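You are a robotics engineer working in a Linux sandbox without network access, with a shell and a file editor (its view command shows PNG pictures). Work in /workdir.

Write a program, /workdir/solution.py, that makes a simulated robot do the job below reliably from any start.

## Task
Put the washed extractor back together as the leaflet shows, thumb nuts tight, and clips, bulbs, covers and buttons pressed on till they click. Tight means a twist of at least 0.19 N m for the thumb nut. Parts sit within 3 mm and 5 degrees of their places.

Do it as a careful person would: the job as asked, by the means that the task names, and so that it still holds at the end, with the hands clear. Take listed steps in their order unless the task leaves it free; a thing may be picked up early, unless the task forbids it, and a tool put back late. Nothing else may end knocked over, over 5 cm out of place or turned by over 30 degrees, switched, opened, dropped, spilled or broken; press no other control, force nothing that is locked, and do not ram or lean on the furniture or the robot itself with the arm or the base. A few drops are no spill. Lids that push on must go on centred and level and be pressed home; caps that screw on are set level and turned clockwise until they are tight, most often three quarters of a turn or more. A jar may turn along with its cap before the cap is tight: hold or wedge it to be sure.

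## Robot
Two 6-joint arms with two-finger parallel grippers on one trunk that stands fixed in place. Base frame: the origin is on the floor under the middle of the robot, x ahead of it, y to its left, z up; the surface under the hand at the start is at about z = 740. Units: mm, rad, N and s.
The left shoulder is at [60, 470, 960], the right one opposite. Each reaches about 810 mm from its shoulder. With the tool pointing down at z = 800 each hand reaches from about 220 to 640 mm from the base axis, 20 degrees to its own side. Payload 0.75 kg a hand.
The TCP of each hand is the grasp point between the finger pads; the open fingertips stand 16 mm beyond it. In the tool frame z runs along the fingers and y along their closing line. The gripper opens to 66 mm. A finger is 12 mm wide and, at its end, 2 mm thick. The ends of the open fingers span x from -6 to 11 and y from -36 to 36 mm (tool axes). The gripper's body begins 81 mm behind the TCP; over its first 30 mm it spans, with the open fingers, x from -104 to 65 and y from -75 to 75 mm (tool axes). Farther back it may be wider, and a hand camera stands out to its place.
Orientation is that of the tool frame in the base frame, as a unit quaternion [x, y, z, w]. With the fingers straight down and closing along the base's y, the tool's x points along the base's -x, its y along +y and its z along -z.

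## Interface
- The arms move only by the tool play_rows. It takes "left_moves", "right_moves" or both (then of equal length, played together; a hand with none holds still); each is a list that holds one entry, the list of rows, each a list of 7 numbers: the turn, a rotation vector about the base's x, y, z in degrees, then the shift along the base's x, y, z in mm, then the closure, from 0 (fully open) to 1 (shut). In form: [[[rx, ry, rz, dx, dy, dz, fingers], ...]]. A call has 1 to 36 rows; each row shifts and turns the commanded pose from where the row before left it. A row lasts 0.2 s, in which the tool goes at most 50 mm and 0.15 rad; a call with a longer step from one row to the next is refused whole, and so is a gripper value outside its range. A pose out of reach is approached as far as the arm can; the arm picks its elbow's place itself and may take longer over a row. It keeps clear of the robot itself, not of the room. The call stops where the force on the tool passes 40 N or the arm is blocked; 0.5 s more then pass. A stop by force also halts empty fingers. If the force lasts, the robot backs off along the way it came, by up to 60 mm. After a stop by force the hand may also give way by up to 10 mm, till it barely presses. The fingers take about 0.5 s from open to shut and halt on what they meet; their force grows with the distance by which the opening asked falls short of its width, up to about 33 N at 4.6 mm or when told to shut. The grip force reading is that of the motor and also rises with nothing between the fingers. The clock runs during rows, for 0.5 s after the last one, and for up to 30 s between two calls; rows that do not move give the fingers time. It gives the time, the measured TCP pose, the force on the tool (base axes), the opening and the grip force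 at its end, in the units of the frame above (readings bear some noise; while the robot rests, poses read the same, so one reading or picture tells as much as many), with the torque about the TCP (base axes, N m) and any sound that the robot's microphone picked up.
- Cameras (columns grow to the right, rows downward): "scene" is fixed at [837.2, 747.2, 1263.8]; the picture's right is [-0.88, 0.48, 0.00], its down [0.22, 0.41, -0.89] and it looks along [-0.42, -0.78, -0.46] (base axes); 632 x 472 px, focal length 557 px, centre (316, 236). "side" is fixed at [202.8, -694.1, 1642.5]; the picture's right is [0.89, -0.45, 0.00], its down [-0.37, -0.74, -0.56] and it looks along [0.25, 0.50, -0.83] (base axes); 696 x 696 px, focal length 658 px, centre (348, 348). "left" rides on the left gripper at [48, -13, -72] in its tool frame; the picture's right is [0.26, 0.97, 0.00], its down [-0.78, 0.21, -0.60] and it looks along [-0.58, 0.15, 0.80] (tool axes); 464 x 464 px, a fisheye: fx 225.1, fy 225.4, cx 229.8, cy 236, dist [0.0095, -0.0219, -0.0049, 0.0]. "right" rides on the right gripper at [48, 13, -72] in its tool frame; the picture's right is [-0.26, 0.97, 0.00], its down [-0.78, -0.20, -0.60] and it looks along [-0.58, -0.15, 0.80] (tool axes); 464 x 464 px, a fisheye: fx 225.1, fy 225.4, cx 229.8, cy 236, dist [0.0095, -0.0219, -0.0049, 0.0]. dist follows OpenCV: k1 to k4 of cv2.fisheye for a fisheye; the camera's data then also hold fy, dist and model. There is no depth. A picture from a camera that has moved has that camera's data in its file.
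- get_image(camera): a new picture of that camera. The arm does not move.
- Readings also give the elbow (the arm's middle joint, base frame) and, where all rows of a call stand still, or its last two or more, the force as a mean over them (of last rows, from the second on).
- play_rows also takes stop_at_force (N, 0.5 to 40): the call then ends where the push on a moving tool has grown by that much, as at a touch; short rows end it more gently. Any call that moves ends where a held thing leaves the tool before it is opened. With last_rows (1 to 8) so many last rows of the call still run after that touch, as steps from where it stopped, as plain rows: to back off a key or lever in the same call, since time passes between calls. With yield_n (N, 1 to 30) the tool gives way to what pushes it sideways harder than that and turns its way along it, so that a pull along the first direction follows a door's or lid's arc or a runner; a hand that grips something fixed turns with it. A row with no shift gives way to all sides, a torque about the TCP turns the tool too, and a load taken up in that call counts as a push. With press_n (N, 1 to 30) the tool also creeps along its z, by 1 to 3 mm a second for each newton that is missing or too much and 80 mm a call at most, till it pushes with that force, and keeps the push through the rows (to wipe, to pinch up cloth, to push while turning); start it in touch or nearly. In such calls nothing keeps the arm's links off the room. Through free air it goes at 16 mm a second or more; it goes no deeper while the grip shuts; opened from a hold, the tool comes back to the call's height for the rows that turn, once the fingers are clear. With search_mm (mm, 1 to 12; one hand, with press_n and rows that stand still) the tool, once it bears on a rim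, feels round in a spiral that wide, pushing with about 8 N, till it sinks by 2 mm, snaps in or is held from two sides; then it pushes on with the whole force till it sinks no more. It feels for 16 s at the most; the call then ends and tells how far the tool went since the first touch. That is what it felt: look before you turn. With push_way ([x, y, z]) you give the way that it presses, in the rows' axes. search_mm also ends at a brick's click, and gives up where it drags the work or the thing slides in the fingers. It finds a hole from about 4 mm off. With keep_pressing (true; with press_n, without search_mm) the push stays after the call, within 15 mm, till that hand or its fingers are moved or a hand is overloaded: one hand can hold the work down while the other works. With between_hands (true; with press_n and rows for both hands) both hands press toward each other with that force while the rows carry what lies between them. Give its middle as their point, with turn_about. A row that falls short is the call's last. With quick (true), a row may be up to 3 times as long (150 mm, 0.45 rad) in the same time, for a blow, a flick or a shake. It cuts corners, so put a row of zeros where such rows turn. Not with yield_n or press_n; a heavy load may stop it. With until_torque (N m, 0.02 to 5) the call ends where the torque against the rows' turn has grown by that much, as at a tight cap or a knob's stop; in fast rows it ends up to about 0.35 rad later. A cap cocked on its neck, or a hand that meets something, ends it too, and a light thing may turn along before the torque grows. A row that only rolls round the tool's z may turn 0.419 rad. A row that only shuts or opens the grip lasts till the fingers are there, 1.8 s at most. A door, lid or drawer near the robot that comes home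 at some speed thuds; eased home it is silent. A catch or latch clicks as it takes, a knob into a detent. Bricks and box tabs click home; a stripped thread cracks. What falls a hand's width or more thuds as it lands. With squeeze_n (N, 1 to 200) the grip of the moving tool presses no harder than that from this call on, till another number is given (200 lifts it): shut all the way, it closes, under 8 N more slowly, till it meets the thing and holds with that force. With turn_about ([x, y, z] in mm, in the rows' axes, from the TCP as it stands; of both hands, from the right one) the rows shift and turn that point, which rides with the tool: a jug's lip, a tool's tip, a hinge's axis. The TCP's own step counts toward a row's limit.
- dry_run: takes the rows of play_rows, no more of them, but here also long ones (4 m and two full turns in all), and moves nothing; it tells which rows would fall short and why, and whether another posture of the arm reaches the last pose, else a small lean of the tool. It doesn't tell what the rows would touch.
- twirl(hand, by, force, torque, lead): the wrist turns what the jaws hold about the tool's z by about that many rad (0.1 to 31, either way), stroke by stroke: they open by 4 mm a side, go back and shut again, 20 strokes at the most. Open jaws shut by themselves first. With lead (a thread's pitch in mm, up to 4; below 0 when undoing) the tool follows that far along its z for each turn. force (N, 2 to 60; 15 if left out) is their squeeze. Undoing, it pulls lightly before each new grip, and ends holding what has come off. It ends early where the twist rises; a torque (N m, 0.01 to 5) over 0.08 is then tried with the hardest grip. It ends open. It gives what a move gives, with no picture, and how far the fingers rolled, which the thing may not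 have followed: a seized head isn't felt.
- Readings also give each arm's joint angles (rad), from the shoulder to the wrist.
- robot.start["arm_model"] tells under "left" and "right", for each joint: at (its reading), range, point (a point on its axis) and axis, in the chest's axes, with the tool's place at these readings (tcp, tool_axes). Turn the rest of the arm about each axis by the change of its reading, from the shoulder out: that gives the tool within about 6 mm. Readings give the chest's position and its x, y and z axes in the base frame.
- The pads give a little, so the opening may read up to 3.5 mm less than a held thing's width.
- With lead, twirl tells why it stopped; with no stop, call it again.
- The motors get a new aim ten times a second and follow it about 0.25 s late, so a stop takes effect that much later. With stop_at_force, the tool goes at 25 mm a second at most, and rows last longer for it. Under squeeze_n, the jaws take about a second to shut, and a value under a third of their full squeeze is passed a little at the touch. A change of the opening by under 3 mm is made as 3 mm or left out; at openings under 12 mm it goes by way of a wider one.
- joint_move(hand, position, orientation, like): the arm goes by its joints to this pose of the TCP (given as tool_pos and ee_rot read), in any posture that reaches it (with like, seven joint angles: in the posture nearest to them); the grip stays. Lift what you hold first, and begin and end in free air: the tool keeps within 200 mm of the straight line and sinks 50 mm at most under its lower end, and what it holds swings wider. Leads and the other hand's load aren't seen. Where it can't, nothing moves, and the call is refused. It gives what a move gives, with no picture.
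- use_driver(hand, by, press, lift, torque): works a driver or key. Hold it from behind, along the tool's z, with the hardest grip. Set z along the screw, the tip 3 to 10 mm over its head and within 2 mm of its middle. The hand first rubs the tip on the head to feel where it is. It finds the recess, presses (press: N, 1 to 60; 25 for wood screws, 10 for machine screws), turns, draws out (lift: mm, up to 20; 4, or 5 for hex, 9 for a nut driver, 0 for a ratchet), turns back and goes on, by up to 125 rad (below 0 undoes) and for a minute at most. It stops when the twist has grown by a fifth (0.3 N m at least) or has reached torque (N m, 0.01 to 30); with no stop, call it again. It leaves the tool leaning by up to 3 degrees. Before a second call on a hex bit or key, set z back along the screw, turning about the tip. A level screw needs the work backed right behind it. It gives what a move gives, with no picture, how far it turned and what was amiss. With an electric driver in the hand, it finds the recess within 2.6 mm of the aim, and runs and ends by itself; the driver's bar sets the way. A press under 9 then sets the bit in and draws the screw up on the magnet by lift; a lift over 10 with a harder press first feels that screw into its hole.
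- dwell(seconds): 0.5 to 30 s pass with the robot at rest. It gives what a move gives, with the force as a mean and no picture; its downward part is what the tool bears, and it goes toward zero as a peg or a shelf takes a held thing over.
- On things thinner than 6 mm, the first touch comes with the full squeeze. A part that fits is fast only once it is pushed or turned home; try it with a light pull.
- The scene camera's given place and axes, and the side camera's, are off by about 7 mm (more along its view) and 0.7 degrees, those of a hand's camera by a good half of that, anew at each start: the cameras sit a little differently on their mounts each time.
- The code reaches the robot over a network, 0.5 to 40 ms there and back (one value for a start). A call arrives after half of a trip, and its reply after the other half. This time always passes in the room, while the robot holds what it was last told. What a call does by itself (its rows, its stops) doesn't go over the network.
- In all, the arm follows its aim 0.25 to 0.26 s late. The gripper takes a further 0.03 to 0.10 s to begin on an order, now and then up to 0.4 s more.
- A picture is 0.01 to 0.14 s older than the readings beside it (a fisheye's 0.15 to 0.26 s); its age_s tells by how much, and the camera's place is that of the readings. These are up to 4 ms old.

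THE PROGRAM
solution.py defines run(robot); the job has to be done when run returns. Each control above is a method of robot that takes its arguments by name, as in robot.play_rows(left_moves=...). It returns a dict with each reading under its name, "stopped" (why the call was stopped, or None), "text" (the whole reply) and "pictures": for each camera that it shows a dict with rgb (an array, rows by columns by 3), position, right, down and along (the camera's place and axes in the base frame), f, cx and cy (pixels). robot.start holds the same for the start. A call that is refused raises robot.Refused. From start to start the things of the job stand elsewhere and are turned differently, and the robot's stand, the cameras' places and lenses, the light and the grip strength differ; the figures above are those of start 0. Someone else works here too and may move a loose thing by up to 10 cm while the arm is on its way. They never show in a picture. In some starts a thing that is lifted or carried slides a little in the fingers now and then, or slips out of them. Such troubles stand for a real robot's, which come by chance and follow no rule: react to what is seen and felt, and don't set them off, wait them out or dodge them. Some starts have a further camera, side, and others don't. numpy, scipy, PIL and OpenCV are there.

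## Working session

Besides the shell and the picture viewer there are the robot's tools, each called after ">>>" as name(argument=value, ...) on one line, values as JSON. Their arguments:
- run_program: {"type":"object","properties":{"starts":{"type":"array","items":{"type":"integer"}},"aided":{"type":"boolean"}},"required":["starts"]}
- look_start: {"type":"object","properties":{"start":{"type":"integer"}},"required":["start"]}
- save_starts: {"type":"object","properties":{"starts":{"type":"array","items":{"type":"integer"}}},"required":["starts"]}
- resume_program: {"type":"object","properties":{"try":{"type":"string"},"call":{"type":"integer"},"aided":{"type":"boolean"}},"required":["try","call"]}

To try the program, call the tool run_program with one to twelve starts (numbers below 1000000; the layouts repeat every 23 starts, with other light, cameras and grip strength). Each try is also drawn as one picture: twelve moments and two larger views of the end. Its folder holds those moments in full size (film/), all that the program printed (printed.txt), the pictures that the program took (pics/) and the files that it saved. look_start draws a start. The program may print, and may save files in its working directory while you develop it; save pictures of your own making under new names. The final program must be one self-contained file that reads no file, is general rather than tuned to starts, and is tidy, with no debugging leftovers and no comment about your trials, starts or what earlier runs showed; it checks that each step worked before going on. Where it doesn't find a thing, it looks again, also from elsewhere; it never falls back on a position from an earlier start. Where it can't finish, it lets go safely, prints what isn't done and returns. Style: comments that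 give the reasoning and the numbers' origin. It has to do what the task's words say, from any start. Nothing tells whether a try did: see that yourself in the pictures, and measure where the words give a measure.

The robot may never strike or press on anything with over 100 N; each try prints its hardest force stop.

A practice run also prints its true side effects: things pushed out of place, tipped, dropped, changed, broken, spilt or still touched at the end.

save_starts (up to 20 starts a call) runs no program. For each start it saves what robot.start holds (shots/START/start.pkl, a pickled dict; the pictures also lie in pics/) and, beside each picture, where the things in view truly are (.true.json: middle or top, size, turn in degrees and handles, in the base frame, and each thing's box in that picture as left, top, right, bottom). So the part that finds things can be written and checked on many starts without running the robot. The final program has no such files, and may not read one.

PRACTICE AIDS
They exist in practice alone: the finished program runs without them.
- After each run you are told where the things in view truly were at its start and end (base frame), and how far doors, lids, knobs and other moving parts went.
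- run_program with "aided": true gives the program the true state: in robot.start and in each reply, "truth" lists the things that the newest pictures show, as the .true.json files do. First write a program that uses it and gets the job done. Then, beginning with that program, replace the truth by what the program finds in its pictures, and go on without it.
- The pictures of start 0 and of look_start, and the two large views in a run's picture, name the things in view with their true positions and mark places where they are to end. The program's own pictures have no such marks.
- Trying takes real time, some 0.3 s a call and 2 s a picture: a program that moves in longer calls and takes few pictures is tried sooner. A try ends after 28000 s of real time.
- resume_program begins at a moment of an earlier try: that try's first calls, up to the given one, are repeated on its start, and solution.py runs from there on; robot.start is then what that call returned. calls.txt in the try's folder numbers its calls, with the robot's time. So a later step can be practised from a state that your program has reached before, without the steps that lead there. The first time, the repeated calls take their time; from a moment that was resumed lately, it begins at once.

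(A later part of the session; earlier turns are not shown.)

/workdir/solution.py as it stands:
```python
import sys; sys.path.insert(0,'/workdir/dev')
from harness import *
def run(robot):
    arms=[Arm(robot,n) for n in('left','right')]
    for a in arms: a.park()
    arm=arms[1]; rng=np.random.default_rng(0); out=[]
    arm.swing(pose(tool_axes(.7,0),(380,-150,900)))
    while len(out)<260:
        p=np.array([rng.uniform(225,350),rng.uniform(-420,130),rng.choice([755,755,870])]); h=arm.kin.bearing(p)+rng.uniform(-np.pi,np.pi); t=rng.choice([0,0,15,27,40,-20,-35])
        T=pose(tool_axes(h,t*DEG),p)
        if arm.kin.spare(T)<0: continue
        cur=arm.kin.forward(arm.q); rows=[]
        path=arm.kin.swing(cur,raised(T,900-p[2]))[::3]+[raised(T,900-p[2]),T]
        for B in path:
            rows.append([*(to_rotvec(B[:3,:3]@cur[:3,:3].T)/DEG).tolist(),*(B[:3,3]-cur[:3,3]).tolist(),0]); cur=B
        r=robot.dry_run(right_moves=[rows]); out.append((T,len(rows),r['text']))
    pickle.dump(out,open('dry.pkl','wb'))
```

```bash
cd /workdir && cat runs/010_start0/solution.py; cut -c1-190 runs/010_start0/notes.txt | head -70; cat runs/012_start3/solution.py
```

```text
import sys; sys.path.insert(0,'/workdir/dev')
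from harness import *
def nut_truth(robot,arm,axis):
    robot.get_image(camera=arm.name)
    c=[t for t in robot.truth if 'nut' in t['name'] and norm(np.array(t['centre'][:2])-axis[:2])<15]
    return [(t['centre'],t.get('yaw'),t.get('tilt')) for t in c]
def run(robot):
    robot=wrap_robot(robot); f=restore('009_start0',121); arm=f.arm; arm.read(robot.start); job=f.job
    axis=apply(f.body,f.seat.pose[:3,3]); point=f.hold[:3,3]
    log('start',f.place(),nut_truth(robot,arm,axis),arm.q/DEG)
    T0=f.tool_at(-13); h0=heading_of(T0); b=arm.kin.bearing(axis)
    def at(h,z): return raised(turned(T0,rot_z(h-h0),axis),z+13)
    def arc(a,c,z): return [at(h,z) for h in np.linspace(a,c,int(abs(a-c)/.14)+2)[1:]]
    hi,lo=b+60*DEG,b-60*DEG; h=b+wrap(h0-b); z=-13.0
    for k in range(30):
        arm.grip(36,2); arm.follow(arc(h,hi,z)); arm.settle(at(hi,z),point,0.8,2); p0=f.place()
        arm.grip(0,3,squeeze_n=20); tq0=np.array(arm.reply['right_wrist_torque'])
        arm.follow(arc(hi,lo,z-.5),until_torque=.3); h=b+wrap(heading_of(arm.pose)-b)
        log(k,'before',p0,'after',f.place(),'turn',round((hi-h)/DEG),'tq',tq0[2],arm.reply['right_wrist_torque'][2],'F',arm.force,'w',arm.width,arm.reply['right_grip_force'],nut_truth(robot,arm,axis))
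        z=max(z-.25,-17.5)
    arm.grip(40); arm.line(raised(arm.pose,50)); log(nut_truth(robot,arm,axis))
122 t0 start [ -0.4   1.  -13.2] [([512.0, -146.0, 787.0], -61.0, 0)] [35.3 54.8 52.5 -0.1 74.8  8.4]
128 t191 0 before [ -0.2   0.4 -13.5] after [ -0.1  -1.4 -11.7] turn 119 tq -0.04 0.13 F [-5.6 -5.   0.4] w 23.8 18.4 [([512.0, -146.0, 787.0], 173.0, 0)]
135 t203 1 before [ -0.3  -0.1 -13.7] after [  0.9   0.2 -13.2] turn 120 tq 0.04 0.12 F [ 2.3  1.6 -0.1] w 23.6 19.0 [([512.0, -146.0, 787.0], 52.0, 0)]
142 t216 2 before [ -0.3   0.1 -15.2] after [  0.1  -1.8 -13.4] turn 119 tq 0.05 0.1 F [-5.1 -4.4 -1.7] w 23.6 19.8 [([512.0, -146.0, 786.0], -68.0, 0)]
149 t228 3 before [  1.   -1.2 -15.8] after [ -0.1  -1.9 -13.2] turn 120 tq 0.03 0.15 F [-0.5  0.4 -1.9] w 23.6 18.0 [([512.0, -146.0, 786.0], 171.0, 0)]
156 t241 4 before [  0.1  -0.2 -14.4] after [  0.3  -1.2 -13.5] turn 120 tq 0.02 0.14 F [-3.8 -2.9  0.1] w 23.6 18.2 [([512.0, -146.0, 786.0], 52.0, 0)]
163 t253 5 before [  0.5  -0.8 -16.5] after [ -0.1  -1.9 -14.4] turn 120 tq 0.1 0.1 F [-6.  -3.4 -2.4] w 23.6 18.0 [([512.0, -146.0, 785.0], -68.0, 0)]
170 t266 6 before [  0.1  -0.7 -15.1] after [  0.3  -1.5 -13.7] turn 120 tq 0.05 0.1 F [1.1 0.6 0. ] w 23.6 19.3 [([512.0, -146.0, 785.0], 172.0, 0)]
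177 t278 7 before [ -1.6   1.  -12.9] after [  0.5  -0.2 -13. ] turn 120 tq 0.12 0.11 F [-2.7 -2.8 -1. ] w 23.6 18.0 [([512.0, -146.0, 785.0], 52.0, 0)]
184 t292 8 before [ -0.5   1.9 -13.2] after [  0.8   0.1 -13. ] turn 120 tq 0.05 0.14 F [-1.  -1.5 -0.4] w 23.8 17.7 [([512.0, -146.0, 784.0], -69.0, 0)]
191 t304 9 before [  0.   -0.1 -14.4] after [  1.1   1.  -14. ] turn 120 tq -0.14 0.09 F [ 2.8  1.1 -0.5] w 23.6 17.1 [([512.0, -146.0, 784.0], 171.0, 0)]
198 t317 10 before [  0.4  -1.1 -17.1] after [  0.7  -1.  -14.9] turn 119 tq 0.01 0.13 F [-5.6 -3.9 -3.9] w 23.6 19.4 [([512.0, -146.0, 784.0], 52.0, 0)]
205 t329 11 before [  0.3  -1.1 -16. ] after [  0.6  -0.5 -13.7] turn 120 tq 0.05 0.13 F [-6.5 -4.5 -0.6] w 23.8 18.5 [([512.0, -146.0, 783.0], -68.0, 0)]
212 t342 12 before [ -0.5  -0.6 -17.4] after [  0.2  -1.7 -16.2] turn 119 tq 0.04 0.13 F [-9.  -5.6 -2.8] w 23.6 19.6 [([512.0, -146.0, 783.0], 172.0, 0)]
219 t354 13 before [ -0.7   0.3 -14.9] after [  0.7   0.1 -15.3] turn 120 tq 0.06 0.11 F [-0.2 -0.7  0.3] w 23.6 18.2 [([512.0, -146.0, 783.0], 52.0, 0)]
226 t367 14 before [ -0.2  -0.8 -17.6] after [  0.1  -1.6 -17. ] turn 120 tq 0.07 0.11 F [ 0.1 -0.5 -1. ] w 23.8 17.7 [([512.0, -146.0, 782.0], -68.0, 0)]
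233 t379 15 before [  0.   -0.7 -17.8] after [  0.3  -2.  -17.1] turn 120 tq 0.09 0.13 F [-0.4  0.  -2. ] w 23.6 19.4 [([512.0, -146.0, 782.0], 172.0, 0)]
240 t392 16 before [ -0.1  -1.5 -17.9] after [ -0.   -2.3 -17. ] turn 120 tq 0.04 0.14 F [-3.1 -2.5 -0.1] w 23.6 17.9 [([512.0, -146.0, 782.0], 52.0, 0)]
247 t404 17 before [  1.1  -2.1 -19.6] after [ -0.   -2.  -17.8] turn 120 tq 0.06 0.13 F [-7.1 -5.  -2.3] w 23.6 17.5 [([512.0, -146.0, 781.0], -68.0, 0)]
254 t420 18 before [ -0.2  -1.  -19.7] after [ -3.5  -9.6 -15.3] turn 119 tq 0.07 0.0 F [-11.1  -3.9   1.1] w 21.4 17.9 [([512.0, -146.0, 781.0], -91.0, 0)]
261 t434 19 before [  0.2  -1.  -17.3] after [ -5.1 -14.7 -16.5] turn 119 tq 0.07 0.04 F [-11.7  -4.8   0.8] w 17.3 17.4 [([512.0, -146.0, 781.0], -93.0, 0)]
268 t449 20 before [  0.1  -0.2 -18.6] after [ -2.8  -9.7 -15.9] turn 119 tq 0.05 0.09 F [-1.5  1.5  0.1] w 22.1 19.1 [([512.0, -146.0, 781.0], -94.0, 0)]
275 t464 21 before [ -0.4   0.6 -16.2] after [ -5.1 -14.8 -17.4] turn 119 tq 0.05 0.01 F [-2.   3.6  2.8] w 17.1 17.5 [([512.0, -146.0, 781.0], -95.0, 0)]
281 t479    > stopped in row 16 (right hand): the held thing left the tool
282 t479 22 before [ -0.3   1.  -16.6] after [ -8.8 -19.3 -16.9] turn 118 tq 0.02 -0.01 F [-2.7 -1.4  0.8] w 0.0 25.7 [([512.0, -145.0, 781.0], -95.0, 0)]
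289 t494 23 before [  0.1  -1.6 -19.2] after [ -3.1  -8.1 -16.1] turn 119 tq 0.02 0.19 F [-2.2  1.6  0.3] w 22.7 18.9 [([512.0, -145.0, 781.0], -96.0, 0)]
296 t508 24 before [ -0.7  -0.2 -17.1] after [ -5.4 -14.5 -17.3] turn 119 tq 0.02 0.03 F [-1.3  3.4  2.7] w 16.7 16.5 [([512.0, -145.0, 781.0], -96.0, 0)]
303 t522 25 before [ -0.1   1.2 -18.3] after [ -5.4 -14.1 -16.8] turn 119 tq 0.09 0.03 F [-9.3 -2.8  1.2] w 16.9 18.5 [([512.0, -145.0, 781.0], -97.0, 0)]
309 t537    > stopped in row 17 (right hand): the held thing left the tool
310 t537 26 before [  0.1  -1.3 -18.7] after [ -8.8 -18.7 -15.4] turn 118 tq 0.02 -0.09 F [-0.2 -0.9  0.6] w 0.0 25.5 [([512.0, -145.0, 781.0], -98.0, 0)]
317 t552 27 before [ -1.1  -0.7 -18.3] after [ -5.4 -14.5 -16.3] turn 119 tq 0.09 0.02 F [-17.2  -8.1   0.6] w 16.7 17.7 [([512.0, -146.0, 781.0], -98.0, 0)]
323 t568    > stopped in row 17 (right hand): the held thing left the tool
324 t568 28 before [ -1.2  -0.7 -17.7] after [ -6.9 -20.  -17.6] turn 118 tq 0.0 -0.08 F [-4.1 -2.1  0.9] w 0.0 25.6 [([513.0, -145.0, 781.0], -99.0, 0)]
330 t582    > stopped in row 17 (right hand): the held thing left the tool
331 t582 29 before [ -0.2  -1.3 -18.5] after [ -7.1 -19.6 -18.2] turn 119 tq 0.19 -0.02 F [-1.7 -1.6  3.2] w 2.5 16.1 [([512.0, -146.0, 781.0], -99.0, 0)]
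334 t585 [([512.0, -146.0, 781.0], -99.0, 0)]
import sys; sys.path.insert(0,'/workdir/dev')
from harness import *
def tr(robot,arm,axis):
    robot.get_image(camera=arm.name)
    c=[t for t in robot.truth if 'bulb' in t['name'] and norm(np.array(t['centre'][:2])-axis[:2])<25]
    return [(t['centre'],t.get('yaw'),t['tilt'],t['foot_top_z']) for t in c]
def run(robot):
    robot=wrap_robot(robot); job=restore('009_start3',437); sc=job.scene
    for a in job.arms: a.read(robot.start)
    for arm,part,mode in ((job.arms[1],sc.fitted[-1],'pull first'),(job.arms[0],sc.fitted[-2],'press')):
        axis=apply(sc.body,part.pose[:3,3]); R=tool_axes(arm.kin.bearing(axis),0)
        def tool(b): return pose(R,apply(b,part.pose[:3,3]+[0,0,18])-R@PAD)
        arm.closure=.5; job.travel(arm,raised(tool(sc.body),35))
        pic=arm.look(); b=fit_body(pic,sc.body,[3]*3+[.4*DEG]*3,(7,4,3,2,2),[(q.solids,P) for q,P in sc.parts()]).pose
        T=tool(b); arm.steer(raised(T,15),PAD); arm.steer(T,PAD); arm.settle(T,PAD,.7,4)
        arm.grip(0,5,squeeze_n=200); log(mode,gap(T,arm.pose),arm.width,tr(robot,arm,axis))
        if mode=='pull first':
            for k in range(4):
                arm.play([[0,0,0,0,0,1.5,1]]+arm.still(2)); log('pull',gap(T,arm.pose)[:3],arm.force,tr(robot,arm,axis))
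            arm.slack[:]=0; arm.steer(T,PAD)
        for F in (10,15,20,25,30):
            arm.press(F); log('press',F,gap(T,arm.pose)[:3],arm.force,arm.width,tr(robot,arm,axis))
        arm.play(arm.still(5),press_n=1,push_way=[0,0,-1])
        for k in range(6):
            arm.play([[0,0,0,0,0,1.5,1]]+arm.still(2)); log('pull',gap(T,arm.pose)[:3],arm.force,tr(robot,arm,axis))
        arm.slack[:]=0; arm.steer(T,PAD); arm.grip(32); arm.line(raised(arm.pose,40))
```

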